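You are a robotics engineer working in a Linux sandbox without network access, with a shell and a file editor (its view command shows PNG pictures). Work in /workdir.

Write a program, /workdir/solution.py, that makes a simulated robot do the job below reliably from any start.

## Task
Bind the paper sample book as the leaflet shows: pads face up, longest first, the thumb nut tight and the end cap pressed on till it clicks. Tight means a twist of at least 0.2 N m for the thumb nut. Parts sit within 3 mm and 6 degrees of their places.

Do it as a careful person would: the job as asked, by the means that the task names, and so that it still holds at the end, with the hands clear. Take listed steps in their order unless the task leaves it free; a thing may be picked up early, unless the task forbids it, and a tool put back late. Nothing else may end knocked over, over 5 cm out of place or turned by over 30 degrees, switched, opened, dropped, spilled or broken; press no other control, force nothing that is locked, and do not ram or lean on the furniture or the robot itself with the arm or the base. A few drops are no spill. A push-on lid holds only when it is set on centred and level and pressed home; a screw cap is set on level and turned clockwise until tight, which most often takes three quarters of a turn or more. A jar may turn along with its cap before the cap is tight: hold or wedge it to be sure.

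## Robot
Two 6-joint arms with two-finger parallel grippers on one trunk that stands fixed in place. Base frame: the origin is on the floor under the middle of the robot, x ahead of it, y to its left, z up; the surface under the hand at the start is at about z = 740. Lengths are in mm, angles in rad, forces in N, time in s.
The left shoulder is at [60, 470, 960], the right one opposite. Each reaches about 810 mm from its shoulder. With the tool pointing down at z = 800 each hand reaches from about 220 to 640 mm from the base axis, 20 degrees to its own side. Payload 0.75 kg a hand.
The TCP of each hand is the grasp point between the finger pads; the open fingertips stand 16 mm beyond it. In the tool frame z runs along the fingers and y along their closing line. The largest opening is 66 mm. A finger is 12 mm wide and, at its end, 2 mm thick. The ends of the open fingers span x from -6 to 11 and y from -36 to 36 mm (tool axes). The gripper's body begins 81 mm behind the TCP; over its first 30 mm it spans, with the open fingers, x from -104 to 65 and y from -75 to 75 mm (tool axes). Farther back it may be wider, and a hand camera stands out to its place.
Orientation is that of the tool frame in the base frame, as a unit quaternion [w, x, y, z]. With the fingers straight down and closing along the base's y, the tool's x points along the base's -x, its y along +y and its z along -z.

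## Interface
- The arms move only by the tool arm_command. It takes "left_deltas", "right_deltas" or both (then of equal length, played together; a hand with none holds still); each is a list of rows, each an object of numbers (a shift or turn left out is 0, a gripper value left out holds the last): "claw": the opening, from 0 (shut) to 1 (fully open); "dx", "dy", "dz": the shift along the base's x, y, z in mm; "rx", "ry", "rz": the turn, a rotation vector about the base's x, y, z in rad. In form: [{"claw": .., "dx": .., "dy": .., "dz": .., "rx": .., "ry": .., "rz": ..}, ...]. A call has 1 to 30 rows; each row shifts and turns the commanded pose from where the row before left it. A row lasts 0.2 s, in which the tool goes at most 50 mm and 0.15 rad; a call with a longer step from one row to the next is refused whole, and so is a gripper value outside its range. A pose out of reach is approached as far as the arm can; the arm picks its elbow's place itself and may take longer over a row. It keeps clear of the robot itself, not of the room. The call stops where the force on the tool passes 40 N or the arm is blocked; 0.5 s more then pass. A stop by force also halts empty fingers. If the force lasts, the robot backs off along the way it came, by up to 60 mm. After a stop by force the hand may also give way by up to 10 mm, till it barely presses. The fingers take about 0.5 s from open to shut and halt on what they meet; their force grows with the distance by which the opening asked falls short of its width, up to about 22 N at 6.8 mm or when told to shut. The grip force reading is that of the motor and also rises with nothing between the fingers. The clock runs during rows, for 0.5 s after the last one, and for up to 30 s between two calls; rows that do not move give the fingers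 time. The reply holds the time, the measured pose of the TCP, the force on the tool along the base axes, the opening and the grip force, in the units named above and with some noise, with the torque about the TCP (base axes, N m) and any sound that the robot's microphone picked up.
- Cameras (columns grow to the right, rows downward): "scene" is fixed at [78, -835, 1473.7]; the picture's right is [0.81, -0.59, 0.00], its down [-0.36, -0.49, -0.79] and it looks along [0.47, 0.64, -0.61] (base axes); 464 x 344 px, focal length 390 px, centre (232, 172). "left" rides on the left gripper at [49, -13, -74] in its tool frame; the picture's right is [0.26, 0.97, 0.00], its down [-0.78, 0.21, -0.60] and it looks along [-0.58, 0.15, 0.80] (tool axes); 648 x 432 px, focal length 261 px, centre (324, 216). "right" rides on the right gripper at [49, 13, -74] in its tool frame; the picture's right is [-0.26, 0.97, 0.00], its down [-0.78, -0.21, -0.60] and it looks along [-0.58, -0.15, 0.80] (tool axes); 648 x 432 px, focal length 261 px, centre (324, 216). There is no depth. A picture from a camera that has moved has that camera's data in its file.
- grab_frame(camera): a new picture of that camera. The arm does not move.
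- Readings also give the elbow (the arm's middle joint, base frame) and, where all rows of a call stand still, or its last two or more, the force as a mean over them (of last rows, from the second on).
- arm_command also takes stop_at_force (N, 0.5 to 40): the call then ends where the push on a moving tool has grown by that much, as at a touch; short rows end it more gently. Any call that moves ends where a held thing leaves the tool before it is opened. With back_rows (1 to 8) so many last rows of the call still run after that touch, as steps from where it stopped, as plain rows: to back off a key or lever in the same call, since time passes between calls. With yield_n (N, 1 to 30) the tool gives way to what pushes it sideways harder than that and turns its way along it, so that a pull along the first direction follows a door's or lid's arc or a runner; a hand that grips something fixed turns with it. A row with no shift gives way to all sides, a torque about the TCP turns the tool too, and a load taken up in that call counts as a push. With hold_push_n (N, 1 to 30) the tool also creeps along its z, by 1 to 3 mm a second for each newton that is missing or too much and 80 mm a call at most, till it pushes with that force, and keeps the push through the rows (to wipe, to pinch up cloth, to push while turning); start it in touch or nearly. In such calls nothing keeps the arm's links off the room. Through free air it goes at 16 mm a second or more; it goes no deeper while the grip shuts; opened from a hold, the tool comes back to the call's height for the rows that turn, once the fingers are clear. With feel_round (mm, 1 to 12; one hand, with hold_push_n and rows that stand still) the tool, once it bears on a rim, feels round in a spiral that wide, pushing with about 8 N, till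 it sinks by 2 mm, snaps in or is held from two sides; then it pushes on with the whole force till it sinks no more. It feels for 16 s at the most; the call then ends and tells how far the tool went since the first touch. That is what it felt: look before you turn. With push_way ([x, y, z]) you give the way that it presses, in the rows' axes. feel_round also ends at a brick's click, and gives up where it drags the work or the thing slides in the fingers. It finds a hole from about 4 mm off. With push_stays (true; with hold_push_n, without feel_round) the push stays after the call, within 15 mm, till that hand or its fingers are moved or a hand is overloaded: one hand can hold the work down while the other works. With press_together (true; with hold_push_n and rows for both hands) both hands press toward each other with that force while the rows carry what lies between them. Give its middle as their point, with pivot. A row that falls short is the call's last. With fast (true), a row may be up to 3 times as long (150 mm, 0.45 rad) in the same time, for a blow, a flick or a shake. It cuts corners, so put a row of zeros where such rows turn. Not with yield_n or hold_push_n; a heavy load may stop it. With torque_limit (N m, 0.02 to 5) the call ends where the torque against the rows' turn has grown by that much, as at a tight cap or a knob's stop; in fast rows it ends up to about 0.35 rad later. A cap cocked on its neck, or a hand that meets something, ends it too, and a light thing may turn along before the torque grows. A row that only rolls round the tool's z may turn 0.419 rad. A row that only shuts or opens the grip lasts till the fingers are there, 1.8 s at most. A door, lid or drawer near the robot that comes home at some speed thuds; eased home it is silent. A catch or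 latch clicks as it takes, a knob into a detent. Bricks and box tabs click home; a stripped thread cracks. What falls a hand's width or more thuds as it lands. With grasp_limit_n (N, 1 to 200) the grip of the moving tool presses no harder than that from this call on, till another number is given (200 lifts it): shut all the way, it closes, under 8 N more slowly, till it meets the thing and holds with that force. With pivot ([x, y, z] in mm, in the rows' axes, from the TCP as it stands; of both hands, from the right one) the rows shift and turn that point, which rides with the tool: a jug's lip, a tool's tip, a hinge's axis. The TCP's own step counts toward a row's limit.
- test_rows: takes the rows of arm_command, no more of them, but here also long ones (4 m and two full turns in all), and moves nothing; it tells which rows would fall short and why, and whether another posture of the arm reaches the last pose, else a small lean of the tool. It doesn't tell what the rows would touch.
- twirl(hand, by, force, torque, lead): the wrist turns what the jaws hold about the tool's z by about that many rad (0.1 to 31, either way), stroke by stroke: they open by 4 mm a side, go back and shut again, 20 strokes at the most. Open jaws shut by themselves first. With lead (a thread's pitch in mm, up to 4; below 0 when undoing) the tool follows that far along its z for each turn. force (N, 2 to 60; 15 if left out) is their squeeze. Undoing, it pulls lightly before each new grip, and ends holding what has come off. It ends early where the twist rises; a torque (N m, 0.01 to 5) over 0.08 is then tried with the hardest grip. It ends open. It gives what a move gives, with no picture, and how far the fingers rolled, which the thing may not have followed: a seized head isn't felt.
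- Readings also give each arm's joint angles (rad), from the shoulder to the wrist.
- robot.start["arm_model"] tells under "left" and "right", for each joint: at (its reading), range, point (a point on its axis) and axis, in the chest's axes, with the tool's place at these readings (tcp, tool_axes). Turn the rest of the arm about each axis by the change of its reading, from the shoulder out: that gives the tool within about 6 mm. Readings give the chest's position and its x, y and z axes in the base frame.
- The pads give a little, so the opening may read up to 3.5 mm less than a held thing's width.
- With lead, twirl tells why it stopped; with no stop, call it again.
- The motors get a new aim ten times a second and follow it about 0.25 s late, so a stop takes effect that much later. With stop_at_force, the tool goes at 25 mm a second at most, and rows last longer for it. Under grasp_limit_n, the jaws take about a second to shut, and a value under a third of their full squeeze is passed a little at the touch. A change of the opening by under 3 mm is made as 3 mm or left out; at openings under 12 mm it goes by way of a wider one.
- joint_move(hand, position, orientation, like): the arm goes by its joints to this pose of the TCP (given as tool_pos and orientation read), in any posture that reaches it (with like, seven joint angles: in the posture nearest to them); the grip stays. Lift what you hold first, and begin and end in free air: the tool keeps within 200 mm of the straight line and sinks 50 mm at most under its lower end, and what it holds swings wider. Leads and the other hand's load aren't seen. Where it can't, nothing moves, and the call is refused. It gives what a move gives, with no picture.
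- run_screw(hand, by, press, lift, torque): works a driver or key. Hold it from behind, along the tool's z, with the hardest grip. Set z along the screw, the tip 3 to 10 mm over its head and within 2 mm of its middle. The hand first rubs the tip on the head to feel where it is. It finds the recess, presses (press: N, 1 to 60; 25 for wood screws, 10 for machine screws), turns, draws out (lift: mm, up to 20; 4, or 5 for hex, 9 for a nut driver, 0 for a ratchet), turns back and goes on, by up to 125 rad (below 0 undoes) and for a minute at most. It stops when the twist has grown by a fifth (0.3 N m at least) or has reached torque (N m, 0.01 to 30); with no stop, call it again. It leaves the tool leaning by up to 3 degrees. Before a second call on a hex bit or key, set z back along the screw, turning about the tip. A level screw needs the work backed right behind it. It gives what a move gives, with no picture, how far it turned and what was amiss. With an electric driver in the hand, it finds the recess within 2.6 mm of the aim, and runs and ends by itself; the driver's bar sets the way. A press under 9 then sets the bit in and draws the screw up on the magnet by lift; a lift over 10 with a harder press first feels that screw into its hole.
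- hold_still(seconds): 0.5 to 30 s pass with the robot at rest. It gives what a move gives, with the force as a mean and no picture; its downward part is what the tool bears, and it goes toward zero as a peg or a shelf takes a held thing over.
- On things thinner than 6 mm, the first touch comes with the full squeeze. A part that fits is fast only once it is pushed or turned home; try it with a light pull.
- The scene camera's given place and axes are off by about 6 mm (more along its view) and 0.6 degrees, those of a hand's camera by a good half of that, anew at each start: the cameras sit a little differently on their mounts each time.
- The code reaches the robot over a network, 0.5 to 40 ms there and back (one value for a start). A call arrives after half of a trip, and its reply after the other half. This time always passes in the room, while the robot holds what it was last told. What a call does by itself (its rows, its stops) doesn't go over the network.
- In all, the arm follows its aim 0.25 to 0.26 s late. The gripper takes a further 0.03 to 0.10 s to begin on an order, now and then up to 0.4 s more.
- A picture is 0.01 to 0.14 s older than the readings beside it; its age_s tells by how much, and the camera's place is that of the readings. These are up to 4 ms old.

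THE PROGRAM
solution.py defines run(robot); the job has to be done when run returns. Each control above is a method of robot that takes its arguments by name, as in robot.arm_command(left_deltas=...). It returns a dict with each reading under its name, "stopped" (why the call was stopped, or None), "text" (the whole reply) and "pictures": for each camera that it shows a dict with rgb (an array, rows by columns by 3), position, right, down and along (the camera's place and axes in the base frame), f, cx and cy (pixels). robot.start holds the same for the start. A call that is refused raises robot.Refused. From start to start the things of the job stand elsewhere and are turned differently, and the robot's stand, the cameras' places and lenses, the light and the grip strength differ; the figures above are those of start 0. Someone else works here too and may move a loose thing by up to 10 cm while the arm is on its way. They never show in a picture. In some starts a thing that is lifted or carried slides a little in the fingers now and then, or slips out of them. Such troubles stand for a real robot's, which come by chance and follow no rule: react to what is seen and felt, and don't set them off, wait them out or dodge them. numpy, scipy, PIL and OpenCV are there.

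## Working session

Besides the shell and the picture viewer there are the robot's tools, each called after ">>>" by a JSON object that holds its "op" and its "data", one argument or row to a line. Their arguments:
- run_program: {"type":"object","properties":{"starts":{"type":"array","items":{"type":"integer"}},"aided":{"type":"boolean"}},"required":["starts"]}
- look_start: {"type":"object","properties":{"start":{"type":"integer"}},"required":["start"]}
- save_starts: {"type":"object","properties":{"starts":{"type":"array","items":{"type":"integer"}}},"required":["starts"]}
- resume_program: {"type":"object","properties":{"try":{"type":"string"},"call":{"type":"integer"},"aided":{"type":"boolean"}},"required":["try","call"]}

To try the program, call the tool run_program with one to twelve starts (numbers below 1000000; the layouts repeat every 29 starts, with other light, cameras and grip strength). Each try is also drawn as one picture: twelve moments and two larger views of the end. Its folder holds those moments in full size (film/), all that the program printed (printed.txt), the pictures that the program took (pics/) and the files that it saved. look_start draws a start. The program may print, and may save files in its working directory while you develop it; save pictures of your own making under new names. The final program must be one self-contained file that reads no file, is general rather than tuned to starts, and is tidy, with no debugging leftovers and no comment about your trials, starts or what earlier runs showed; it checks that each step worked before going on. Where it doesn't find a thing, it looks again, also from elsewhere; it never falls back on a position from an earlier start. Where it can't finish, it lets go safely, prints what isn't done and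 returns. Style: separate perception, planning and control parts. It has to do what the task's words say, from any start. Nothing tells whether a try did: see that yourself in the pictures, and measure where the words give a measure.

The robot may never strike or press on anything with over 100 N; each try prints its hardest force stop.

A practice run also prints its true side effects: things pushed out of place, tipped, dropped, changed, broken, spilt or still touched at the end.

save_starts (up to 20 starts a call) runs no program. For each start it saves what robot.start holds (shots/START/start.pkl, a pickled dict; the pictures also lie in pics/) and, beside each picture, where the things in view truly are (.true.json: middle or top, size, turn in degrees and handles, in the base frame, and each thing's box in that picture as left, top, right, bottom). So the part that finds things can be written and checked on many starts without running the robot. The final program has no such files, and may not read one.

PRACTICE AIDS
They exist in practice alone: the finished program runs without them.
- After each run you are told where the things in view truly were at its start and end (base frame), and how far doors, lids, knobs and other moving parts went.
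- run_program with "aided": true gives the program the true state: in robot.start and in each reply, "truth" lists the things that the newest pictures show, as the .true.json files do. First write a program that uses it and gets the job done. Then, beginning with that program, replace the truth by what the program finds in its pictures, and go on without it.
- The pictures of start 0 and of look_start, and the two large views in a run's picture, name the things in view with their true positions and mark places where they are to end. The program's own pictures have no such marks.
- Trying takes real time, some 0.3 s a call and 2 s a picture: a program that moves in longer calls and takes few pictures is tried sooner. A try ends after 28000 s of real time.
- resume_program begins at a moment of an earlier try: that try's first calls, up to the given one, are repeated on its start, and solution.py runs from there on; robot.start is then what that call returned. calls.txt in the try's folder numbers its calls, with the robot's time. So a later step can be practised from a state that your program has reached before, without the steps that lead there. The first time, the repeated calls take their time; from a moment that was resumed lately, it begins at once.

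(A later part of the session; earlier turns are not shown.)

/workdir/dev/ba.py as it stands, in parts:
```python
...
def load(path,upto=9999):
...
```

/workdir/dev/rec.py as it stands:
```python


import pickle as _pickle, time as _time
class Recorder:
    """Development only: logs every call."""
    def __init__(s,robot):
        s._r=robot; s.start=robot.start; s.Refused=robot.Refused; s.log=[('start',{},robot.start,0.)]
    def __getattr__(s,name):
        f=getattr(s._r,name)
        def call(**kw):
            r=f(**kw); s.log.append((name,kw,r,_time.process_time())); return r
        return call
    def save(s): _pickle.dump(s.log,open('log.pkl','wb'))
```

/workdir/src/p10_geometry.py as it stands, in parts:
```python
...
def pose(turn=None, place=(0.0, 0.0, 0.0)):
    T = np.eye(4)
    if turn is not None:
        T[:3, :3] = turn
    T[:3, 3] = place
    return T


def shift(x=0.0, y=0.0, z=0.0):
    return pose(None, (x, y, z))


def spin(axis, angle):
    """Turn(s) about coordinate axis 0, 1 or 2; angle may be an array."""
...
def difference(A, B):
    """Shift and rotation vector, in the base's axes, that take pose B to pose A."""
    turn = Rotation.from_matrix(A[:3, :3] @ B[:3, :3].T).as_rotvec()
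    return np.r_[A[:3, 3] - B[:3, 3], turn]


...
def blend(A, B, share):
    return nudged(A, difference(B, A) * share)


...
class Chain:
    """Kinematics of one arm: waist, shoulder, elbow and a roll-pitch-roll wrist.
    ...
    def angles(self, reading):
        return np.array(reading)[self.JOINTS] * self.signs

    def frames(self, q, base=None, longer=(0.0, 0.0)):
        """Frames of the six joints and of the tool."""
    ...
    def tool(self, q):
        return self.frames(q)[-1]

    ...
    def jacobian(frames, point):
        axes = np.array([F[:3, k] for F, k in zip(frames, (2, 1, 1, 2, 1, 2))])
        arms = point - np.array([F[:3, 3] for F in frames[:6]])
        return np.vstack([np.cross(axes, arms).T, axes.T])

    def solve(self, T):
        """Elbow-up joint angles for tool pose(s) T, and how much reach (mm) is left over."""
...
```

```bash
cd /workdir/dev && cat > e4.py <<'EOF'
def qT(r,h):
    q=r[h+'_orientation'];return pose(Rotation.from_quat([q[1],q[2],q[3],q[0]]).as_matrix(),r[h+'_tool_pos'])
DOWN=pose(np.diag([-1.,1,-1]))
class A:
    def __init__(s,R,h):
        s.R=R;s.h=h;s.C=Chain(R.start['arm_model'][h],R.start['chest position']);s.read(R.start)
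        s.x=np.array([[0,-8,-4,0,0,0],[2.5,19,7,3,4,3]]).T/1000
        s.P=np.array([np.diag([a*a,b*b]) for a,b in zip([3,8,8,5,8,8],[1,4,3,2,2,2])])*1e-6
        s.data=[]
    def read(s,r):
        q=s.C.angles(r[s.h+'_joint angles']);F=s.C.frames(q);Jm=s.C.jacobian(F,F[-1][:3,3])
        w=np.array([1/.15]*3+[1/.0007]*3);A=np.vstack([Jm*w[:,None],np.eye(6)/.0006])
        s.q=q+np.linalg.lstsq(A,np.r_[difference(qT(r,s.h),F[-1])*w,np.zeros(6)],rcond=None)[0]
    def jm(s,T):
        x,y,z,w=Rotation.from_matrix(T[:3,:3]).as_quat()
        r=s.R.joint_move(hand=s.h,position=T[:3,3].tolist(),orientation=[w,x,y,z]);s.cmd=T;s.read(r)
    def follow(s,path,still=1,tag=''):
        q0=s.q;prev=s.q;cm=[]
        for i,q in enumerate(path):
            way=np.where(abs(q-prev)>1e-4,np.sign(q-prev),0)
            if i==0: cm.append(prev+s.x[:,0]+.8*way*s.x[:,1])
            cm.append(q+s.x[:,0]+way*s.x[:,1]);prev=q
        rows=[]
        for c in cm:
            T=s.C.tool(c);d=difference(T,s.cmd);n=int(max(np.linalg.norm(d[:3])/49,np.linalg.norm(d[3:])/.148))+1
            rows+=[dict(zip(('dx','dy','dz','rx','ry','rz'),map(float,d/n)))]*n;s.cmd=T
        rows+=[{'dx':0}]*still
        for i in range(0,len(rows),30): r=s.R.arm_command(**{s.h+'_deltas':rows[i:i+30]})
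        s.read(r)
        e=cm[-1]-s.q;far=np.abs(s.q-q0).sum()
        for j in range(6):
            s.P[j]+=np.diag([(.0005+.012*far)**2,(.0002+.004*far*(j in(1,2)))**2]);s.P[j]=s.P[j]
            if way[j]:
                Hh=np.array([1,way[j]]);K=s.P[j]@Hh/(Hh@s.P[j]@Hh+.0005**2);s.x[j]+=K*(e[j]-Hh@s.x[j]);s.P[j]-=np.outer(K,Hh@s.P[j])
        d=difference(s.C.tool(s.q),s.C.tool(path[-1]))
        s.data.append(dict(tag=tag,q0=q0,q=s.q,goal=path[-1],cmd=cm[-1],way=way,x=s.x.copy(),d=d,t=r['time_s'],stopped=r['stopped'],still=still,F=r[s.h+'_force'],Tq=r[s.h+'_ft_torque']))
        return d
    def line(s,T,step=15,still=1,tag=''):
        T0=s.C.tool(s.q);n=int(np.linalg.norm(T[:3,3]-T0[:3,3])/step)+1
        return s.follow([s.C.solve(blend(T0,T,(i+1)/n))[0] for i in range(n)],still,tag)
    def goq(s,q):
        n=int(max(np.abs(q-s.q)[:3].sum()/.08,np.abs(q-s.q).sum()/.16))+1
        return s.follow([s.q+(q-s.q)*(i+1)/n for i in range(n)],1,'transit')
def run(robot):
    R=Recorder(robot);rng=np.random.default_rng(int(abs(robot.start['right_tool_pos'][1])*10))
    arms={h:A(R,h) for h in('left','right')}
    for h,sg in(('left',1),('right',-1)): arms[h].jm(shift(380,sg*400,1000)@DOWN)
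    for h,sg in(('left',-1),('right',1)):
        a=arms[h];k=0
        while k<3:
            rad=rng.uniform(380,592);lean=rng.choice([.26,.26,.7,0]);dirn=rng.uniform(-3.1,3.1)
            T=spin(2,dirn)@spin(1,-lean)@DOWN;w=sg*rng.uniform(-.3,.3)
            T[:3,3]=a.C.shoulder+[rad*np.cos(w),rad*np.sin(w),0]+200*T[:3,2];T[2,3]=900
            q,m=a.C.solve(T)
            if m<6 or q[4]<.3 or abs(q[3])>1.5 or abs(q[5])>2.8 or T[0,3]>680: continue
            k+=1;a.goq(q)
            T=shift(z=-20)@T;a.line(T,10,1,'down20')
            for rep in range(2):
                T=shift(*rng.normal(0,2 if rep==0 else .7,2),-2)@T;a.line(T,10,rep+1,'corr')
                a.line(T,10,1,'again')
            T=shift(z=-8)@T;a.line(T,4,1,'down8')
            T=shift(z=-50)@T;a.line(T,10,1,'down50')
            T=shift(z=40)@T;a.line(T,15,1,'up40')
        a.goq(a.C.solve(shift(380,-sg*400,1000)@DOWN)[0])
    _pickle.dump({h:a.data for h,a in arms.items()},open('data.pkl','wb'));R.save()
EOF
cat ../src/p10_geometry.py rec.py e4.py > ../solution.py
```

```text
(no output)
```

>>> {"op": "run_program", "data": {
  "starts": [0,5,7,9,11,12],
  "aided": true
}}

```text
start 0: the program ran to its end; ended at 114 s after 58 calls; force stops 0; side effects: none; picture: runs/008_start0/film.png
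truly, at the start (base frame, mm): sample book stand middle [445.0, -105.0, 797.0], turned 80.0 degrees; white sample pad middle [470.0, 132.0, 755.0], turned -74.0 degrees; pink sample pad middle [675.0, -292.0, 755.0], turned -92.0 degrees; yellow sample pad middle [506.0, -299.0, 755.0], turned -86.0 degrees; blue sample pad middle [553.0, 151.0, 755.0], turned -79.0 degrees; green sample pad middle [387.0, 113.0, 755.0], turned -74.0 degrees; orange sample pad middle [590.0, -295.0, 755.0], turned -92.0 degrees; purple sample pad middle [582.0, 341.0, 755.0], turned -96.0 degrees; cream sample pad middle [457.0, -491.0, 755.0], turned -93.0 degrees; red sample pad middle [751.0, 317.0, 755.0], turned -95.0 degrees; cover board middle [666.0, 329.0, 754.0], turned -95.0 degrees; clamp plate middle [548.0, -567.0, 743.0], turned -32.0 degrees; thumb nut middle [603.0, -182.0, 747.0], turned 75.0 degrees; end cap middle [425.0, -283.0, 748.0], turned -155.0 degrees; slat rest middle [470.0, 132.0, 746.0], turned -77.0 degrees
truly, at the end (base frame, mm): sample book stand middle [445.0, -105.0, 797.0], turned 80.0 degrees; white sample pad middle [470.0, 132.0, 755.0], turned -74.0 degrees; pink sample pad middle [675.0, -292.0, 755.0], turned -92.0 degrees; yellow sample pad middle [506.0, -299.0, 755.0], turned -86.0 degrees; blue sample pad middle [553.0, 151.0, 755.0], turned -79.0 degrees; green sample pad middle [387.0, 113.0, 755.0], turned -74.0 degrees; orange sample pad middle [590.0, -295.0, 755.0], turned -92.0 degrees; purple sample pad middle [582.0, 341.0, 755.0], turned -96.0 degrees; cream sample pad middle [457.0, -491.0, 755.0], turned -93.0 degrees; red sample pad middle [751.0, 317.0, 755.0], turned -95.0 degrees; cover board middle [666.0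, 329.0, 754.0], turned -95.0 degrees; clamp plate middle [548.0, -567.0, 743.0], turned -32.0 degrees; end cap middle [425.0, -283.0, 748.0], turned -155.0 degrees; slat rest middle [542.0, -493.0, 746.0], turned -91.0 degrees; slat rest middle [590.0, -295.0, 746.0], turned -88.0 degrees; slat rest middle [470.0, 132.0, 746.0], turned -77.0 degrees

start 5: the program ran to its end; ended at 110 s after 58 calls; force stops 0; side effects: none; picture: runs/008_start5/film.png
truly, at the start (base frame, mm): sample book stand middle [420.0, -56.0, 797.0], turned 18.0 degrees; white sample pad middle [572.0, 114.0, 755.0], turned -91.0 degrees; pink sample pad middle [660.0, -265.0, 755.0], turned -102.0 degrees; yellow sample pad middle [492.0, -241.0, 755.0], turned -96.0 degrees; blue sample pad middle [657.0, 108.0, 755.0], turned -96.0 degrees; green sample pad middle [488.0, 120.0, 755.0], turned -91.0 degrees; orange sample pad middle [576.0, -253.0, 755.0], turned -102.0 degrees; purple sample pad middle [486.0, 259.0, 755.0], turned -88.0 degrees; cream sample pad middle [602.0, -459.0, 755.0], turned -97.0 degrees; red sample pad middle [656.0, 259.0, 755.0], turned -87.0 degrees; cover board middle [571.0, 259.0, 754.0], turned -87.0 degrees; clamp plate middle [768.0, -468.0, 755.0], turned 30.0 degrees; thumb nut middle [393.0, 55.0, 747.0], turned -43.0 degrees; end cap middle [661.0, -66.0, 748.0], turned -118.0 degrees; slat rest middle [572.0, 114.0, 746.0], turned -94.0 degrees; slat rest middle [571.0, 259.0, 746.0], turned -90.0 degrees
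truly, at the end (base frame, mm): sample book stand middle [420.0, -56.0, 797.0], turned 18.0 degrees; white sample pad middle [572.0, 114.0, 755.0], turned -91.0 degrees; pink sample pad middle [660.0, -265.0, 755.0], turned -102.0 degrees; yellow sample pad middle [492.0, -241.0, 755.0], turned -96.0 degrees; blue sample pad middle [657.0, 108.0, 755.0], turned -96.0 degrees; green sample pad middle [488.0, 120.0, 755.0], turned -91.0 degrees; orange sample pad middle [576.0, -253.0, 755.0], turned -102.0 degrees; purple sample pad middle [486.0, 259.0, 755.0], turned -88.0 degrees; cream sample pad middle [602.0, -459.0, 755.0], turned -97.0 degrees; red sample pad middle [656.0, 259.0, 755.0], turned -87.0 degrees; cover board middle [571.0, 259.0, 754.0], turned -87.0 degrees; clamp plate middle [768.0, -468.0, 755.0], turned 30.0 degrees; thumb nut middle [393.0, 55.0, 747.0], turned -43.0 degrees; end cap middle [661.0, -66.0, 748.0], turned -118.0 degrees; slat rest middle [571.0, 259.0, 746.0], turned -90.0 degrees; slat rest middle [576.0, -253.0, 746.0], turned -98.0 degrees

start 7: the program ran to its end; ended at 125 s after 61 calls; force stops 0; side effects: none; picture: runs/008_start7/film.png
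truly, at the start (base frame, mm): sample book stand middle [483.0, -128.0, 797.0], turned -92.0 degrees; white sample pad middle [544.0, 98.0, 755.0], turned -73.0 degrees; pink sample pad middle [583.0, -330.0, 755.0], turned -99.0 degrees; yellow sample pad middle [413.0, -317.0, 755.0], turned -93.0 degrees; blue sample pad middle [627.0, 118.0, 755.0], turned -78.0 degrees; green sample pad middle [462.0, 78.0, 755.0], turned -73.0 degrees; orange sample pad middle [498.0, -323.0, 755.0], turned -99.0 degrees; purple sample pad middle [367.0, 282.0, 755.0], turned -98.0 degrees; cream sample pad middle [452.0, -482.0, 755.0], turned -94.0 degrees; red sample pad middle [534.0, 251.0, 755.0], turned -97.0 degrees; cover board middle [451.0, 267.0, 754.0], turned -97.0 degrees; clamp plate middle [553.0, -638.0, 743.0], turned 160.0 degrees; thumb nut middle [595.0, -183.0, 747.0], turned 69.0 degrees; slat rest middle [498.0, -323.0, 746.0], turned -95.0 degrees; slat rest middle [544.0, 98.0, 746.0], turned -76.0 degrees; slat rest middle [537.0, -485.0, 746.0], turned -92.0 degrees
truly, at the end (base frame, mm): sample book stand middle [483.0, -128.0, 797.0], turned -92.0 degrees; white sample pad middle [544.0, 98.0, 755.0], turned -73.0 degrees; pink sample pad middle [583.0, -330.0, 755.0], turned -99.0 degrees; yellow sample pad middle [413.0, -317.0, 755.0], turned -93.0 degrees; blue sample pad middle [627.0, 118.0, 755.0], turned -78.0 degrees; green sample pad middle [462.0, 78.0, 755.0], turned -73.0 degrees; orange sample pad middle [498.0, -323.0, 755.0], turned -99.0 degrees; purple sample pad middle [367.0, 282.0, 755.0], turned -98.0 degrees; cream sample pad middle [452.0, -482.0, 755.0], turned -94.0 degrees; red sample pad middle [534.0, 251.0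, 755.0], turned -97.0 degrees; cover board middle [451.0, 267.0, 754.0], turned -97.0 degrees; clamp plate middle [553.0, -638.0, 743.0], turned 160.0 degrees; slat rest middle [498.0, -323.0, 746.0], turned -95.0 degrees; slat rest middle [451.0, 267.0, 746.0], turned -100.0 degrees; slat rest middle [537.0, -485.0, 746.0], turned -92.0 degrees; slat rest middle [544.0, 98.0, 746.0], turned -76.0 degrees

start 9: the program ran to its end; ended at 114 s after 60 calls; force stops 0; side effects: none; picture: runs/008_start9/film.png
truly, at the start (base frame, mm): sample book stand middle [439.0, -43.0, 797.0], turned 162.0 degrees; white sample pad middle [590.0, 162.0, 755.0], turned -87.0 degrees; pink sample pad middle [552.0, -212.0, 755.0], turned -68.0 degrees; yellow sample pad middle [398.0, -286.0, 755.0], turned -62.0 degrees; blue sample pad middle [675.0, 162.0, 755.0], turned -92.0 degrees; green sample pad middle [505.0, 161.0, 755.0], turned -87.0 degrees; orange sample pad middle [475.0, -249.0, 755.0], turned -68.0 degrees; purple sample pad middle [447.0, 341.0, 755.0], turned -74.0 degrees; cream sample pad middle [421.0, -447.0, 755.0], turned -98.0 degrees; red sample pad middle [612.0, 382.0, 755.0], turned -73.0 degrees; cover board middle [530.0, 362.0, 754.0], turned -73.0 degrees; clamp plate middle [667.0, -145.0, 743.0], turned 69.0 degrees; thumb nut middle [600.0, -44.0, 747.0], turned 24.0 degrees; end cap middle [595.0, 23.0, 748.0], turned -102.0 degrees; slat rest middle [475.0, -249.0, 746.0], turned -64.0 degrees
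truly, at the end (base frame, mm): sample book stand middle [439.0, -43.0, 797.0], turned 162.0 degrees; white sample pad middle [590.0, 162.0, 755.0], turned -87.0 degrees; pink sample pad middle [552.0, -212.0, 755.0], turned -68.0 degrees; yellow sample pad middle [398.0, -286.0, 755.0], turned -62.0 degrees; blue sample pad middle [675.0, 162.0, 755.0], turned -92.0 degrees; green sample pad middle [505.0, 161.0, 755.0], turned -87.0 degrees; orange sample pad middle [475.0, -249.0, 755.0], turned -68.0 degrees; purple sample pad middle [447.0, 341.0, 755.0], turned -74.0 degrees; cream sample pad middle [421.0, -447.0, 755.0], turned -98.0 degrees; red sample pad middle [612.0, 382.0, 755.0], turned -73.0 degrees; cover board middle [530.0, 362.0, 754.0], turned -73.0 degrees; clamp plate middle [667.0, -145.0, 743.0], turned 69.0 degrees; thumb nut middle [600.0, -44.0, 747.0], turned 24.0 degrees; end cap middle [595.0, 23.0, 748.0], turned -102.0 degrees; slat rest middle [506.0, -456.0, 746.0], turned -96.0 degrees; slat rest middle [530.0, 362.0, 746.0], turned -76.0 degrees

start 11: the program ran to its end; ended at 110 s after 59 calls; force stops 0; side effects: none; picture: runs/008_start11/film.png
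truly, at the start (base frame, mm): sample book stand middle [415.0, -20.0, 797.0], turned 168.0 degrees; white sample pad middle [547.0, 178.0, 755.0], turned -93.0 degrees; pink sample pad middle [646.0, -266.0, 755.0], turned -102.0 degrees; yellow sample pad middle [478.0, -241.0, 755.0], turned -96.0 degrees; blue sample pad middle [631.0, 169.0, 755.0], turned -98.0 degrees; green sample pad middle [462.0, 188.0, 755.0], turned -93.0 degrees; orange sample pad middle [562.0, -254.0, 755.0], turned -102.0 degrees; purple sample pad middle [447.0, 340.0, 755.0], turned -79.0 degrees; cream sample pad middle [546.0, -412.0, 755.0], turned -89.0 degrees; red sample pad middle [615.0, 367.0, 755.0], turned -78.0 degrees; cover board middle [531.0, 353.0, 754.0], turned -78.0 degrees; clamp plate middle [328.0, -237.0, 743.0], turned -148.0 degrees; thumb nut middle [611.0, -89.0, 747.0], turned -153.0 degrees; end cap middle [631.0, -36.0, 748.0], turned 134.0 degrees; slat rest middle [547.0, 178.0, 746.0], turned -96.0 degrees; slat rest middle [562.0, -254.0, 746.0], turned -98.0 degrees
truly, at the end (base frame, mm): sample book stand middle [415.0, -20.0, 797.0], turned 168.0 degrees; white sample pad middle [547.0, 178.0, 755.0], turned -93.0 degrees; pink sample pad middle [646.0, -266.0, 755.0], turned -102.0 degrees; yellow sample pad middle [478.0, -241.0, 755.0], turned -96.0 degrees; blue sample pad middle [631.0, 169.0, 755.0], turned -98.0 degrees; green sample pad middle [462.0, 188.0, 755.0], turned -93.0 degrees; orange sample pad middle [562.0, -254.0, 755.0], turned -102.0 degrees; purple sample pad middle [447.0, 340.0, 755.0], turned -79.0 degrees; cream sample pad middle [546.0, -412.0, 755.0], turned -89.0 degrees; red sample pad middle [615.0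, 367.0, 755.0], turned -78.0 degrees; cover board middle [531.0, 353.0, 754.0], turned -78.0 degrees; clamp plate middle [328.0, -237.0, 743.0], turned -148.0 degrees; thumb nut middle [611.0, -89.0, 747.0], turned -153.0 degrees; end cap middle [631.0, -36.0, 748.0], turned 134.0 degrees; slat rest middle [531.0, 353.0, 746.0], turned -81.0 degrees; slat rest middle [562.0, -254.0, 746.0], turned -98.0 degrees

start 12: the program ran to its end; ended at 126 s after 61 calls; force stops 0; side effects: none; picture: runs/008_start12/film.png
truly, at the start (base frame, mm): sample book stand middle [393.0, -106.0, 797.0], turned 147.0 degrees; white sample pad middle [460.0, 87.0, 755.0], turned -77.0 degrees; pink sample pad middle [619.0, -344.0, 755.0], turned -111.0 degrees; yellow sample pad middle [457.0, -294.0, 755.0], turned -105.0 degrees; blue sample pad middle [544.0, 102.0, 755.0], turned -82.0 degrees; green sample pad middle [377.0, 73.0, 755.0], turned -77.0 degrees; orange sample pad middle [538.0, -319.0, 755.0], turned -111.0 degrees; purple sample pad middle [500.0, 268.0, 755.0], turned -62.0 degrees; cream sample pad middle [598.0, -549.0, 755.0], turned -76.0 degrees; red sample pad middle [654.0, 342.0, 755.0], turned -61.0 degrees; cover board middle [577.0, 305.0, 754.0], turned -61.0 degrees; clamp plate middle [779.0, -485.0, 753.0], turned -9.0 degrees; thumb nut middle [675.0, -130.0, 747.0], turned -30.0 degrees; end cap middle [350.0, -446.0, 748.0], turned 140.0 degrees; slat rest middle [460.0, 87.0, 746.0], turned -80.0 degrees; slat rest middle [538.0, -319.0, 746.0], turned -107.0 degrees
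truly, at the end (base frame, mm): sample book stand middle [393.0, -106.0, 797.0], turned 147.0 degrees; white sample pad middle [460.0, 87.0, 755.0], turned -77.0 degrees; pink sample pad middle [619.0, -344.0, 755.0], turned -111.0 degrees; yellow sample pad middle [457.0, -294.0, 755.0], turned -105.0 degrees; blue sample pad middle [544.0, 102.0, 755.0], turned -82.0 degrees; green sample pad middle [377.0, 73.0, 755.0], turned -77.0 degrees; orange sample pad middle [538.0, -319.0, 755.0], turned -111.0 degrees; purple sample pad middle [500.0, 268.0, 755.0], turned -62.0 degrees; cream sample pad middle [598.0, -549.0, 755.0], turned -76.0 degrees; red sample pad middle [654.0, 342.0, 755.0], turned -61.0 degrees; cover board middle [577.0, 305.0, 754.0], turned -61.0 degrees; clamp plate middle [779.0, -485.0, 753.0], turned -9.0 degrees; end cap middle [350.0, -446.0, 748.0], turned 140.0 degrees; slat rest middle [538.0, -319.0, 746.0], turned -107.0 degrees; slat rest middle [577.0, 305.0, 746.0], turned -64.0 degrees; slat rest middle [679.0, -525.0, 746.0], turned -74.0 degrees
```

```bash
cd /workdir/dev && cat > a9.py <<'EOF'
import pickle,numpy as np,glob,collections
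np.set_printoptions(linewidth=220,suppress=True,precision=2)
by=collections.defaultdict(list)
for f in sorted(glob.glob('/workdir/runs/008_*/data.pkl')):
    D=pickle.load(open(f,'rb'))
    for h,d in D.items():
        k=0
        for i,e in enumerate(d):
            k=0 if e['tag']=='transit' else k+1
            by[(k,e['tag'])].append(np.r_[np.hypot(*e['d'][:2]),abs(e['d'][2]),np.degrees(np.linalg.norm(e['d'][3:])),abs(e['q']-e['goal'])*1000,e['t']-d[i-1]['t']])
for k,v in by.items(): print(k,np.median(v,0),np.percentile(v,90,axis=0)[:3])
D=pickle.load(open('/workdir/runs/008_start5/data.pkl','rb'))
np.set_printoptions(precision=1)
for e in D['right'][:18]:
    print(e['tag'].ljust(8),'want',(e['goal']-e['q0'])*1000,'got',(e['q']-e['q0'])*1000,'e',(e['cmd']-e['q'])*1000,'d',e['d'][:3])
EOF
python3 a9.py
```

```text
(0, 'transit') [1.51 3.69 0.71 1.31 9.72 3.72 3.32 3.68 3.4  5.05] [2.69 9.   1.27]
(1, 'down20') [0.89 1.07 0.31 1.14 2.06 3.18 2.04 2.62 3.46 1.45] [2.24 3.16 0.6 ]
(2, 'corr') [0.97 0.89 0.27 0.74 1.62 3.02 2.66 2.97 2.3  1.1 ] [1.57 1.81 0.57]
(3, 'again') [0.82 0.79 0.25 0.81 1.6  2.42 1.79 3.02 2.65 1.1 ] [1.6  1.8  0.51]
(4, 'corr') [0.77 0.83 0.26 0.9  2.23 2.42 1.5  2.85 2.21 1.3 ] [1.35 2.29 0.46]
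(5, 'again') [0.69 0.64 0.26 0.81 1.34 2.4  1.64 3.28 2.97 1.1 ] [2.05 2.   0.49]
(6, 'down8') [0.66 1.   0.27 0.7  2.07 2.51 2.43 3.87 2.39 1.5 ] [1.38 1.67 0.42]
(7, 'down50') [0.78 0.61 0.23 0.74 1.15 3.01 1.79 3.52 3.13 2.1 ] [1.57 1.41 0.41]
(8, 'up40') [0.84 1.68 0.35 0.64 3.04 3.54 2.24 2.89 3.16 1.5 ] [2.24 4.16 0.64]
transit  want [ -313.6   288.6   -31.4   299.9  -317.8 -1767. ] got [ -314.2   300.5   -29.7   298.   -317.3 -1766.2] e [ -1.9  -1.  -12.7   4.9  -4.5  -3.8] d [-1.5 -0.4 -5.3]
down20   want [  0.6  21.4  25.2  13.1 -58.  -22. ] got [  1.9  21.6  23.2   8.5 -54.1 -20.9] e [ 1.7 -1.2  3.7  9.5 -8.4 -4.9] d [-0.3 -0.   0.2]
corr     want [-13.6  14.5 -12.9   4.6  -0.6 -12.8] got [-13.2  14.1 -14.7   7.2  -4.3 -10.2] e [ -3.   -0.8 -10.8   6.6  -4.5  -7.4] d [1.5 0.3 0.8]
again    want [-0.4  0.4  1.8 -2.6  3.7 -2.6] got [-0.7  2.9  3.5 -4.2  7.5 -5.7] e [-2.7 -3.4  2.4  2.5 -0.8 -4. ] d [-1.6 -0.1 -1.5]
corr     want [ 4.3  2.2 -1.1  2.7 -9.8  5.1] got [ 3.6  1.7 -2.2  4.1 -8.3  5.4] e [  2.5  -2.4 -10.2   5.6  -6.6   0.9] d [ 0.2 -0.   0.5]
again    want [ 0.7  0.5  1.1 -1.4 -1.5 -0.4] got [ 0.2  0.1  4.   0.7 -5.8 -3.6] e [ 3.  -2.1  0.  -0.1 -2.1 -1.4] d [-0.1 -0.  -0.5]
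down8    want [  0.5  14.7   6.3   2.8 -18.1  -5.6] got [  2.8  14.4   5.4   2.3 -14.   -1.7] e [ 0.6 -1.8  1.3  5.6 -7.4 -5.8] d [-0.5  1.   0.3]
down50   want [  -2.2  101.7   42.5   38.5 -139.3  -64.1] got [  -3.9  102.6   42.    39.9 -140.9  -69.1] e [-2.3 -2.8  1.7  4.1 -5.1 -0.1] d [ 0.4 -0.6 -0.2]
up40     want [  1.6 -83.6 -30.7 -32.7 109.   53.9] got [  2.6 -84.3 -23.1 -34.5  96.4  55.7] e [  1.6 -37.2 -17.9   0.9  12.1   2.3] d [-0.4 -0.3 -1.7]
transit  want [ 175.5  -74.6  -55.5 -531.7  -37.7 2395.1] got [ 174.5  -74.5  -63.4 -525.   -25.1 2392.7] e [  2.6 -37.2  -9.9  -5.9  -6.2   4.6] d [0.  0.3 1.7]
down20   want [  1.   32.9  34.8 -18.1 -71.1  19.5] got [  1.7  31.   37.8 -21.5 -71.   27.6] e [ 1.9 -0.9  1.4 -2.5 -6.3 -3.5] d [-0.8 -0.2  0. ]
corr     want [ 6.6  0.2  7.4 -0.2 -7.3  2.9] got [ 5.2  4.2  6.1  0.1 -5.8  0.1] e [ 3.3 -4.8  2.7 -2.9 -7.7 -0.4] d [-0.1 -0.6 -1.4]
again    want [ 1.4 -3.9  1.3 -0.3 -1.5  2.8] got [ 2.1 -5.2  2.7  2.1 -3.3 -1. ] e [  2.4 -37.7   1.1  -5.2  -5.5   2.7] d [-0.1  0.7  0.1]
corr     want [ 0.2  2.7  4.2 -4.1 -4.9  7. ] got [-0.5 -0.2  4.4 -6.3 -1.2  4.5] e [ 3.3 -1.1  1.3 -2.4 -9.7  4.3] d [-0.4 -0.8  1.1]
again    want [ 0.7  2.9 -0.1  2.2 -3.7  2.5] got [ 0.1  1.2  0.2  6.  -2.   0.3] e [  3.7   0.2 -10.6  -1.9 -10.4   5.8] d [-0.4  0.2  0.5]
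down8    want [  0.6  16.2   8.8  -9.1 -24.7   9.8] got [  0.6  14.3  10.6  -4.3 -30.3   8.7] e [ 3.5  1.6 -0.5 -8.6 -4.3  6.3] d [0.4 0.9 0.4]
down50   want [   0.   104.2   39.9  -46.7 -133.9   56.4] got [  -0.2  106.7   40.4  -46.9 -130.4   57.2] e [ 1.3 -1.  -0.9 -7.9 -8.5  5.4] d [-1.2 -0.4 -1.3]
up40     want [  0.2 -85.8 -31.7  34.9 107.3 -46.2] got [  0.1 -87.4 -30.3  32.6 104.4 -49. ] e [  1.2 -35.2 -13.4  -2.3   0.2   3. ] d [ 0.2 -0.3  0.4]
```

```bash
cd /workdir/dev && cat > a10.py <<'EOF'
import pickle,numpy as np,glob,collections
exec(open('/workdir/src/p10_geometry.py').read())
np.set_printoptions(linewidth=220,suppress=True,precision=2)
def qT(r,h):
    q=r[h+'_orientation'];return pose(Rotation.from_quat([q[1],q[2],q[3],q[0]]).as_matrix(),r[h+'_tool_pos'])
L=pickle.load(open('/workdir/runs/008_start5/log.pkl','rb'))
h='right';C=Chain(L[0][2]['arm_model'][h],L[0][2]['chest position'])
E=[]
for n,kw,r,t in L[3:]:
    q=C.angles(r[h+'_joint angles']);E.append(np.r_[(C.solve(qT(r,h))[0]-q)*1000,difference(qT(r,h),C.tool(q))*[1,1,1,1e3,1e3,1e3]])
E=np.array(E);print(E.std(0),E.mean(0))
for n,kw,r,t in L[3:14]: print(r[h+'_joint angles'],r[h+'_tool_pos'],r[h+'_orientation'])
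D=[]
for f in sorted(glob.glob('/workdir/runs/008_*/data.pkl')):
    for h,d in pickle.load(open(f,'rb')).items():
        for a,b in zip(d,d[1:]):
            if b['tag'] in('transit','up40','down50','down20'): continue
            D.append(np.c_[a['way'],b['way'],(b['cmd']-a['cmd'])*1000,(b['q']-a['q'])*1000])
D=np.array(D)
for j in range(6):
    s=D[:,j];m=(s[:,0]==s[:,1])&(s[:,0]!=0)&(s[:,2]*s[:,1]>0)
    r=(s[m,3]-s[m,2])*s[m,1];print(j,m.sum(),'same dir: moved-commanded',r.mean().round(2),r.std().round(2), np.c_[s[m,2]*s[m,1],s[m,3]*s[m,1]][:14].T.round(1).tolist())
EOF
python3 a10.py
```

```text
[0.79 0.64 0.82 1.25 0.96 1.28 0.19 0.25 0.31 1.07 0.93 1.23] [ 0.13  0.11  0.11 -0.1  -0.6   1.12  0.07  0.03 -0.08  0.02 -0.44 -0.93]
[0.218, -0.054, 0.0, 1.871, -0.002, 1.358, 0.222] [380.1, -399.4, 989.7] [-0.016, 0.002, 1.0, -0.004]
[0.218, -0.054, 0.0, 1.871, -0.002, 1.358, 0.222] [380.0, -399.5, 989.8] [-0.016, 0.002, 1.0, -0.004]
[0.218, -0.054, 0.0, 1.873, -0.002, 1.356, 0.222] [379.9, -399.5, 989.8] [-0.016, 0.003, 1.0, -0.004]
[0.218, -0.054, 0.0, 1.873, -0.002, 1.356, 0.222] [379.9, -399.6, 989.9] [-0.015, 0.003, 1.0, -0.004]
[0.218, -0.056, 0.0, 1.873, -0.002, 1.356, 0.222] [379.9, -399.6, 990.0] [-0.015, 0.003, 1.0, -0.004]
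[0.216, -0.056, 0.0, 1.873, -0.002, 1.356, 0.222] [379.8, -399.6, 990.1] [-0.015, 0.003, 1.0, -0.004]
[0.216, -0.056, 0.0, 1.873, -0.002, 1.356, 0.222] [379.8, -399.7, 990.2] [-0.015, 0.003, 1.0, -0.004]
[0.216, -0.058, 0.0, 1.873, -0.002, 1.356, 0.222] [379.8, -399.7, 990.2] [-0.014, 0.003, 1.0, -0.003]
[0.216, -0.058, 0.0, 1.873, -0.002, 1.356, 0.222] [379.7, -399.8, 990.4] [-0.014, 0.003, 1.0, -0.003]
[0.216, -0.059, 0.0, 1.873, 0.0, 1.356, 0.222] [379.7, -399.8, 990.7] [-0.013, 0.002, 1.0, -0.004]
[0.216, -0.059, 0.0, 1.874, 0.0, 1.356, 0.222] [379.8, -399.9, 991.2] [-0.013, 0.002, 1.0, -0.004]
0 77 same dir: moved-commanded 0.29 1.36 [[0.6, 0.7, 0.7, 0.5, 1.4, 5.4, 0.1, 3.5, 2.5, 1.1, 1.3, 0.7, 0.7, 0.4], [-0.2, 0.1, 0.5, 1.4, 2.8, 5.2, 1.8, 0.4, 3.5, 2.1, 0.5, -0.0, 0.7, 0.5]]
1 95 same dir: moved-commanded 0.07 2.5 [[2.5, 2.8, 1.8, 3.3, 1.1, 12.9, 5.1, 20.6, 7.2, 0.4, 12.2, 6.0, 3.5, 15.1], [5.8, 0.6, 0.6, 6.6, 3.8, 11.3, 5.3, 21.6, 7.9, 0.4, 10.5, 7.2, 6.8, 12.4]]
2 93 same dir: moved-commanded 0.87 4.44 [[2.0, 0.2, 6.2, 7.7, 2.4, 3.1, 24.6, 0.5, 12.7, 5.5, 2.9, 1.0, 8.7, 2.1], [2.7, 1.4, 8.8, 4.8, 6.7, 3.7, 24.0, 4.7, 15.6, 7.6, 0.2, 2.6, 9.5, 1.8]]
3 77 same dir: moved-commanded 1.22 2.86 [[1.4, 3.5, 1.1, 5.0, 2.4, 1.4, 0.6, 0.2, 0.6, 6.5, 0.9, 0.2, 2.6, 2.1], [3.8, 2.3, -0.1, 3.4, 3.0, 2.7, 2.4, 1.9, 3.0, 11.2, 3.4, -3.3, 5.8, 1.7]]
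4 94 same dir: moved-commanded 1.46 4.4 [[4.3, 1.1, 13.0, 7.1, 2.9, 1.7, 0.1, 28.3, 16.4, 2.2, 20.1, 4.6, 2.4, 20.3], [2.8, 2.1, 8.4, 3.6, 10.3, 0.1, -5.8, 31.9, 18.3, 6.1, 22.1, 5.0, 5.1, 18.8]]
5 78 same dir: moved-commanded 0.92 3.47 [[2.8, 4.4, 2.5, 9.0, 3.1, 2.4, 5.5, 2.3, 6.9, 0.2, 14.6, 5.1, 1.6, 4.4], [4.7, 1.1, -1.6, 6.5, 0.4, 3.2, 5.8, 2.5, 7.5, 8.5, 15.9, 14.2, -1.5, 6.6]]
```

```bash
cd /workdir/dev && head -c 1500 ../runs/008_start5/calls.txt; cat > a11.py <<'EOF'
import pickle,numpy as np,glob,collections
exec(open('/workdir/src/p10_geometry.py').read())
np.set_printoptions(linewidth=220,suppress=True,precision=1)
for s in (5,7,9):
  D=pickle.load(open(f'/workdir/runs/008_start{s}/data.pkl','rb'))
  for h in D:
    print(s,h,[((e['cmd']-e['q'])*1000).round().astype(int).tolist() for e in D[h] if e['tag']=='down50'],(D[h][-1]['cmd']-D[h][-1]['q'])*1000,D[h][-1]['way'])
L=pickle.load(open('/workdir/runs/008_start5/log.pkl','rb'))
h='right';C=Chain(L[0][2]['arm_model'][h],L[0][2]['chest position'])
D=pickle.load(open(f'/workdir/runs/008_start5/data.pkl','rb'))[h]
for a,b in zip(D[:17],D[1:18]):
    if b['tag']=='transit': continue
    print(b['tag'].ljust(7),'dcmd',(b['cmd']-a['cmd'])*1000,'dq',(b['q']-a['q'])*1000,'cart cmd',difference(C.tool(b['cmd']),C.tool(a['cmd']))*[1,1,1,1e3,1e3,1e3],'got',difference(C.tool(b['q']),C.tool(a['q']))*[1,1,1,1e3,1e3,1e3])
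EOF
python3 a11.py
```

```text
1 1.6 s joint_move
2 3.2 s joint_move
3 8.8 s arm_command
4 10.1 s arm_command
5 11.2 s arm_command
6 12.4 s arm_command
7 13.7 s arm_command
8 14.9 s arm_command
9 16.4 s arm_command
10 18.3 s arm_command
11 19.9 s arm_command
12 24.6 s arm_command
13 25.9 s arm_command
14 27.1 s arm_command
15 28.2 s arm_command
16 29.6 s arm_command
17 30.7 s arm_command
18 32.0 s arm_command
19 34.0 s arm_command
20 35.5 s arm_command
21 39.9 s arm_command
22 41.4 s arm_command
23 42.5 s arm_command
24 43.7 s arm_command
25 45.0 s arm_command
26 46.1 s arm_command
27 47.7 s arm_command
28 49.6 s arm_command
29 51.2 s arm_command
30 55.7 s arm_command
31 60.4 s arm_command
32 61.8 s arm_command
33 62.9 s arm_command
34 64.1 s arm_command
35 65.4 s arm_command
36 66.5 s arm_command
37 67.9 s arm_command
38 70.0 s arm_command
39 71.6 s arm_command
40 76.7 s arm_command
41 78.3 s arm_command
42 79.4 s arm_command
43 80.5 s arm_command
44 81.9 s arm_command
45 83.0 s arm_command
46 84.6 s arm_command
47 86.7 s arm_command
48 88.2 s arm_command
49 93.2 s arm_command
50 94.5 s arm_command
51 95.7 s arm_command
52 96.8 s arm_command
53 98.2 s arm_command
54 99.3 s arm_command
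55 100.8 s arm_command
56 103.0 s arm_command
57 104.5 s arm_command
58 109.7 s arm_command
5 left [[1, -2, 0, -8, 1, 5], [0, -11, 13, -2, -19, -2], [-2, -6, 3, 6, -9, -5]] [ -0.3 -31.    2.1   0.8   3.3   1.5] [ 1. -1.  1. -1.  1.  1.]
5 right [[-2, -3, 2, 4, -5, 0], [1, -1, -1, -8, -8, 5], [1, 1, -5, 4, -4, 0]] [  2.4 -29.1  -0.7   1.9   4.8   4.9] [ 1. -1.  1.  0.  1.  1.]
7 left [[-2, -5, 5, 4, -5, 3], [1, -10, 8, -6, -10, 6], [0, -3, 7, 10, -9, -12]] [ -4.7 -28.6  -1.6  -2.5   8.7   1.1] [-1. -1.  1. -1.  1.  1.]
7 right [[2, -1, -8, -4, 2, 6], [3, -3, -10, 0, 5, 2], [-2, -4, -1, 5, 1, -3]] [  0.1 -30.8  -1.   -1.9   5.5   5.8] [ 1. -1.  1. -1.  1.  1.]
9 left [[0, -1, -8, 3, 2, -2], [5, -1, -4, -8, -1, 4], [0, -3, 1, 3, -3, -2]] [ -3.6 -31.3   1.6  -0.    0.8   4.7] [-1. -1.  1. -1.  1.  1.]
9 right [[-1, -4, 2, -4, -6, 6], [0, -5, 4, -4, -3, 4], [0, -1, -1, 2, -1, 1]] [  3.1 -30.4   4.1  -2.3  -2.4   4.5] [ 1. -1.  1. -1.  1.  1.]
down20  dcmd [  5.6  21.4  39.6  13.1 -58.  -22. ] dq [  1.9  21.6  23.2   8.5 -54.1 -20.9] cart cmd [ -3.4   2.8 -18.5   1.3  -0.1   5. ] got [  1.2   0.3 -14.4  -2.8 -11.9   4.1]
corr    dcmd [-17.9  14.5 -29.3   4.4  -0.4 -12.7] dq [-13.2  14.1 -14.7   7.2  -4.3 -10.2] cart cmd [  9.5  -7.6   2.1   1.1 -18.6  -8. ] got [ 5.3 -4.9 -1.5  4.2 -7.7 -8.3]
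again   dcmd [-0.4  0.4 16.7 -8.3 11.2 -2.3] dq [-0.7  2.9  3.5 -4.2  7.5 -5.7] cart cmd [-8.4 -0.2 -4.9 -2.4 27.6  9.2] got [-3.1 -0.4 -2.3 -1.3 12.3  9. ]
corr    dcmd [  8.7   2.7 -14.7   7.1 -14.1  10.3] dq [ 3.6  1.7 -2.2  4.1 -8.3  5.4] cart cmd [  7.9   3.4   3.1   1.8 -23.2  -8.6] got [ 2.4  1.6  0.   1.5 -7.2 -6. ]
again   dcmd [ 0.7  0.4 14.2 -5.  -1.3 -5.9] dq [ 0.2  0.1  4.   0.7 -5.8 -3.6] cart cmd [-5.  -0.1 -4.1 -3.5 12.2  8.7] got [-0.3  0.  -1.1 -0.7 -2.3  1.8]
down8   dcmd [  0.4  14.7   6.8   8.  -19.3  -6.1] dq [  2.8  14.4   5.4   2.3 -14.   -1.7] cart cmd [ 0.4  0.7 -7.3  3.3  1.2 -3.1] got [-0.4  1.  -7.1  0.1  6.  -0.4]
down50  dcmd [  -6.7  101.6   42.4   38.4 -138.6  -63.4] dq [  -3.9  102.6   42.    39.9 -140.9  -69.1] cart cmd [  0.5  -3.  -50.3  -1.5  -2.8  -5.4] got [  0.9  -1.6 -50.6  -0.5  -6.    2. ]
up40    dcmd [   6.4 -118.6  -42.7  -37.7  113.6   58.1] dq [  2.6 -84.3 -23.1 -34.5  96.4  55.7] cart cmd [  5.9   1.4  57.5  -6.8 -38.9   3.2] got [-0.8  0.3 38.5 -4.3 -1.9 -4.9]
down20  dcmd [  1.   67.3  49.1 -18.1 -71.1  19.5] dq [  1.7  31.   37.8 -21.5 -71.   27.6] cart cmd [ -6.4  -0.7 -41.2  -7.4  43.4   4.5] got [ -0.9  -0.5 -21.7  -5.2  -5.4  -1.1]
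corr    dcmd [ 6.7  0.2  7.4 -0.3 -7.3  3.1] dq [ 5.2  4.2  6.1  0.1 -5.8  0.1] cart cmd [-1.3  3.  -2.   1.3  0.2  5.2] got [-1.4  2.4 -3.4  0.5  4.6  6.2]
again   dcmd [  1.1 -38.    1.   -0.2  -1.1   2.1] dq [ 2.1 -5.2  2.7  2.1 -3.3 -1. ] cart cmd [  2.6   0.7  16.3   3.6 -38.2  -0.6] got [ 0.   1.3  1.5  2.4 -5.3  2.6]
corr    dcmd [ 0.4 36.4  4.6 -3.5 -5.4  6. ] dq [-0.5 -0.2  4.4 -6.3 -1.2  4.5] cart cmd [ -3.2  -0.4 -16.9  -3.9  34.6  -2.5] got [-1.1 -1.2 -1.  -4.4  1.9 -1.2]
again   dcmd [  0.5   2.4 -11.6   6.5  -2.7   1.9] dq [ 0.1  1.2  0.2  6.  -2.   0.3] cart cmd [  4.2   1.6   2.3   7.2 -11.5  -4.2] got [ 0.   1.  -0.7  5.4 -0.2 -3. ]
down8   dcmd [  0.4  15.7  20.7 -11.  -24.2   9.2] dq [  0.6  14.3  10.6  -4.3 -30.3   8.7] cart cmd [ -3.8  -0.9 -11.7  -5.1  10.9   2.3] got [ 0.9  0.7 -8.1  2.4 -5.8  0.2]
down50  dcmd [  -2.4  104.    40.1  -46.2 -134.5   56.3] dq [  -0.2  106.7   40.4  -46.9 -130.4   57.2] cart cmd [ -0.4  -1.6 -50.4  -3.4   4.5  -0.9] got [ -1.6  -1.2 -51.7  -6.   11.1  -1. ]
up40    dcmd [   0.  -121.5  -42.8   38.2  113.1  -51.4] dq [  0.1 -87.4 -30.3  32.6 104.4 -49. ] cart cmd [  7.2   0.8  59.9   4.3 -46.4   2.6] got [ 1.4  0.1 41.7 -0.7 -8.7  6.2]
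```

```bash
cd /workdir/dev && python3 - <<'EOF'
s=open('e4.py').read()
s=s[:s.index('def run(robot)')]+'''
def run(robot):
    R=Recorder(robot);h='right';a=A(R,h);T=shift(500,-300,900)@spin(2,-1.2)@spin(1,.2)@DOWN
    a.jm(shift(380,-400,1000)@DOWN);a.goq(a.C.solve(shift(z=30)@T)[0]);a.line(T,10)
    out=[]
    def go(tag,T,n=1,still=0):
        d=difference(T,a.cmd);a.cmd=T
        r=R.arm_command(right_deltas=[dict(zip(('dx','dy','dz','rx','ry','rz'),map(float,d/n)))]*n+[{'dx':0}]*still);a.read(r)
        out.append((tag,a.C.solve(T)[0],a.q,r['time_s']))
    for i in range(10): go('zero',a.cmd)
    for i in range(3):
        r=R.hold_still(seconds=1);a.read(r);out.append(('hold',a.C.solve(a.cmd)[0],a.q,r['time_s']))
    dq=np.array([1,1,1,1,-1,1])/1000
    qc=a.C.solve(a.cmd)[0]
    for tag,k,n,still,m in (('big',15,1,0,2),('tiny',.5,1,0,16),('mid',10,1,0,10),('mid4',10,1,4,8),('slow',10,5,0,8)):
        for i in range(m):
            qc=qc+dq*k*[1,.3,.5,1,1,1];go(tag,a.C.tool(qc),n,still)
    _pickle.dump(out,open('data.pkl','wb'));R.save()
'''
open('e5.py','w').write(s)
EOF
cat ../src/p10_geometry.py rec.py e5.py > ../solution.py
```

```text
(no output)
```

>>> {"op": "run_program", "data": {
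  "starts": [5],
  "aided": true
}}

```text
start 5: the program ran to its end; ended at 64 s after 60 calls; force stops 0; side effects: none; picture: runs/009_start5/film.png
truly, at the start (base frame, mm): sample book stand middle [420.0, -56.0, 797.0], turned 18.0 degrees; white sample pad middle [572.0, 114.0, 755.0], turned -91.0 degrees; pink sample pad middle [660.0, -265.0, 755.0], turned -102.0 degrees; yellow sample pad middle [492.0, -241.0, 755.0], turned -96.0 degrees; blue sample pad middle [657.0, 108.0, 755.0], turned -96.0 degrees; green sample pad middle [488.0, 120.0, 755.0], turned -91.0 degrees; orange sample pad middle [576.0, -253.0, 755.0], turned -102.0 degrees; purple sample pad middle [486.0, 259.0, 755.0], turned -88.0 degrees; cream sample pad middle [602.0, -459.0, 755.0], turned -97.0 degrees; red sample pad middle [656.0, 259.0, 755.0], turned -87.0 degrees; cover board middle [571.0, 259.0, 754.0], turned -87.0 degrees; clamp plate middle [768.0, -468.0, 755.0], turned 30.0 degrees; thumb nut middle [393.0, 55.0, 747.0], turned -43.0 degrees; end cap middle [661.0, -66.0, 748.0], turned -118.0 degrees; slat rest middle [572.0, 114.0, 746.0], turned -94.0 degrees; slat rest middle [571.0, 259.0, 746.0], turned -90.0 degrees
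truly, at the end (base frame, mm): sample book stand middle [420.0, -56.0, 797.0], turned 18.0 degrees; white sample pad middle [572.0, 114.0, 755.0], turned -91.0 degrees; pink sample pad middle [660.0, -265.0, 755.0], turned -102.0 degrees; yellow sample pad middle [492.0, -241.0, 755.0], turned -96.0 degrees; blue sample pad middle [657.0, 108.0, 755.0], turned -96.0 degrees; green sample pad middle [488.0, 120.0, 755.0], turned -91.0 degrees; orange sample pad middle [576.0, -253.0, 755.0], turned -102.0 degrees; purple sample pad middle [486.0, 259.0, 755.0], turned -88.0 degrees; cream sample pad middle [602.0, -459.0, 755.0], turned -97.0 degrees; red sample pad middle [656.0, 259.0, 755.0], turned -87.0 degrees; cover board middle [571.0, 259.0, 754.0], turned -87.0 degrees; clamp plate middle [768.0, -468.0, 755.0], turned 30.0 degrees; thumb nut middle [393.0, 55.0, 747.0], turned -43.0 degrees; end cap middle [661.0, -66.0, 748.0], turned -118.0 degrees; slat rest middle [576.0, -253.0, 746.0], turned -98.0 degrees; slat rest middle [572.0, 114.0, 746.0], turned -94.0 degrees
```

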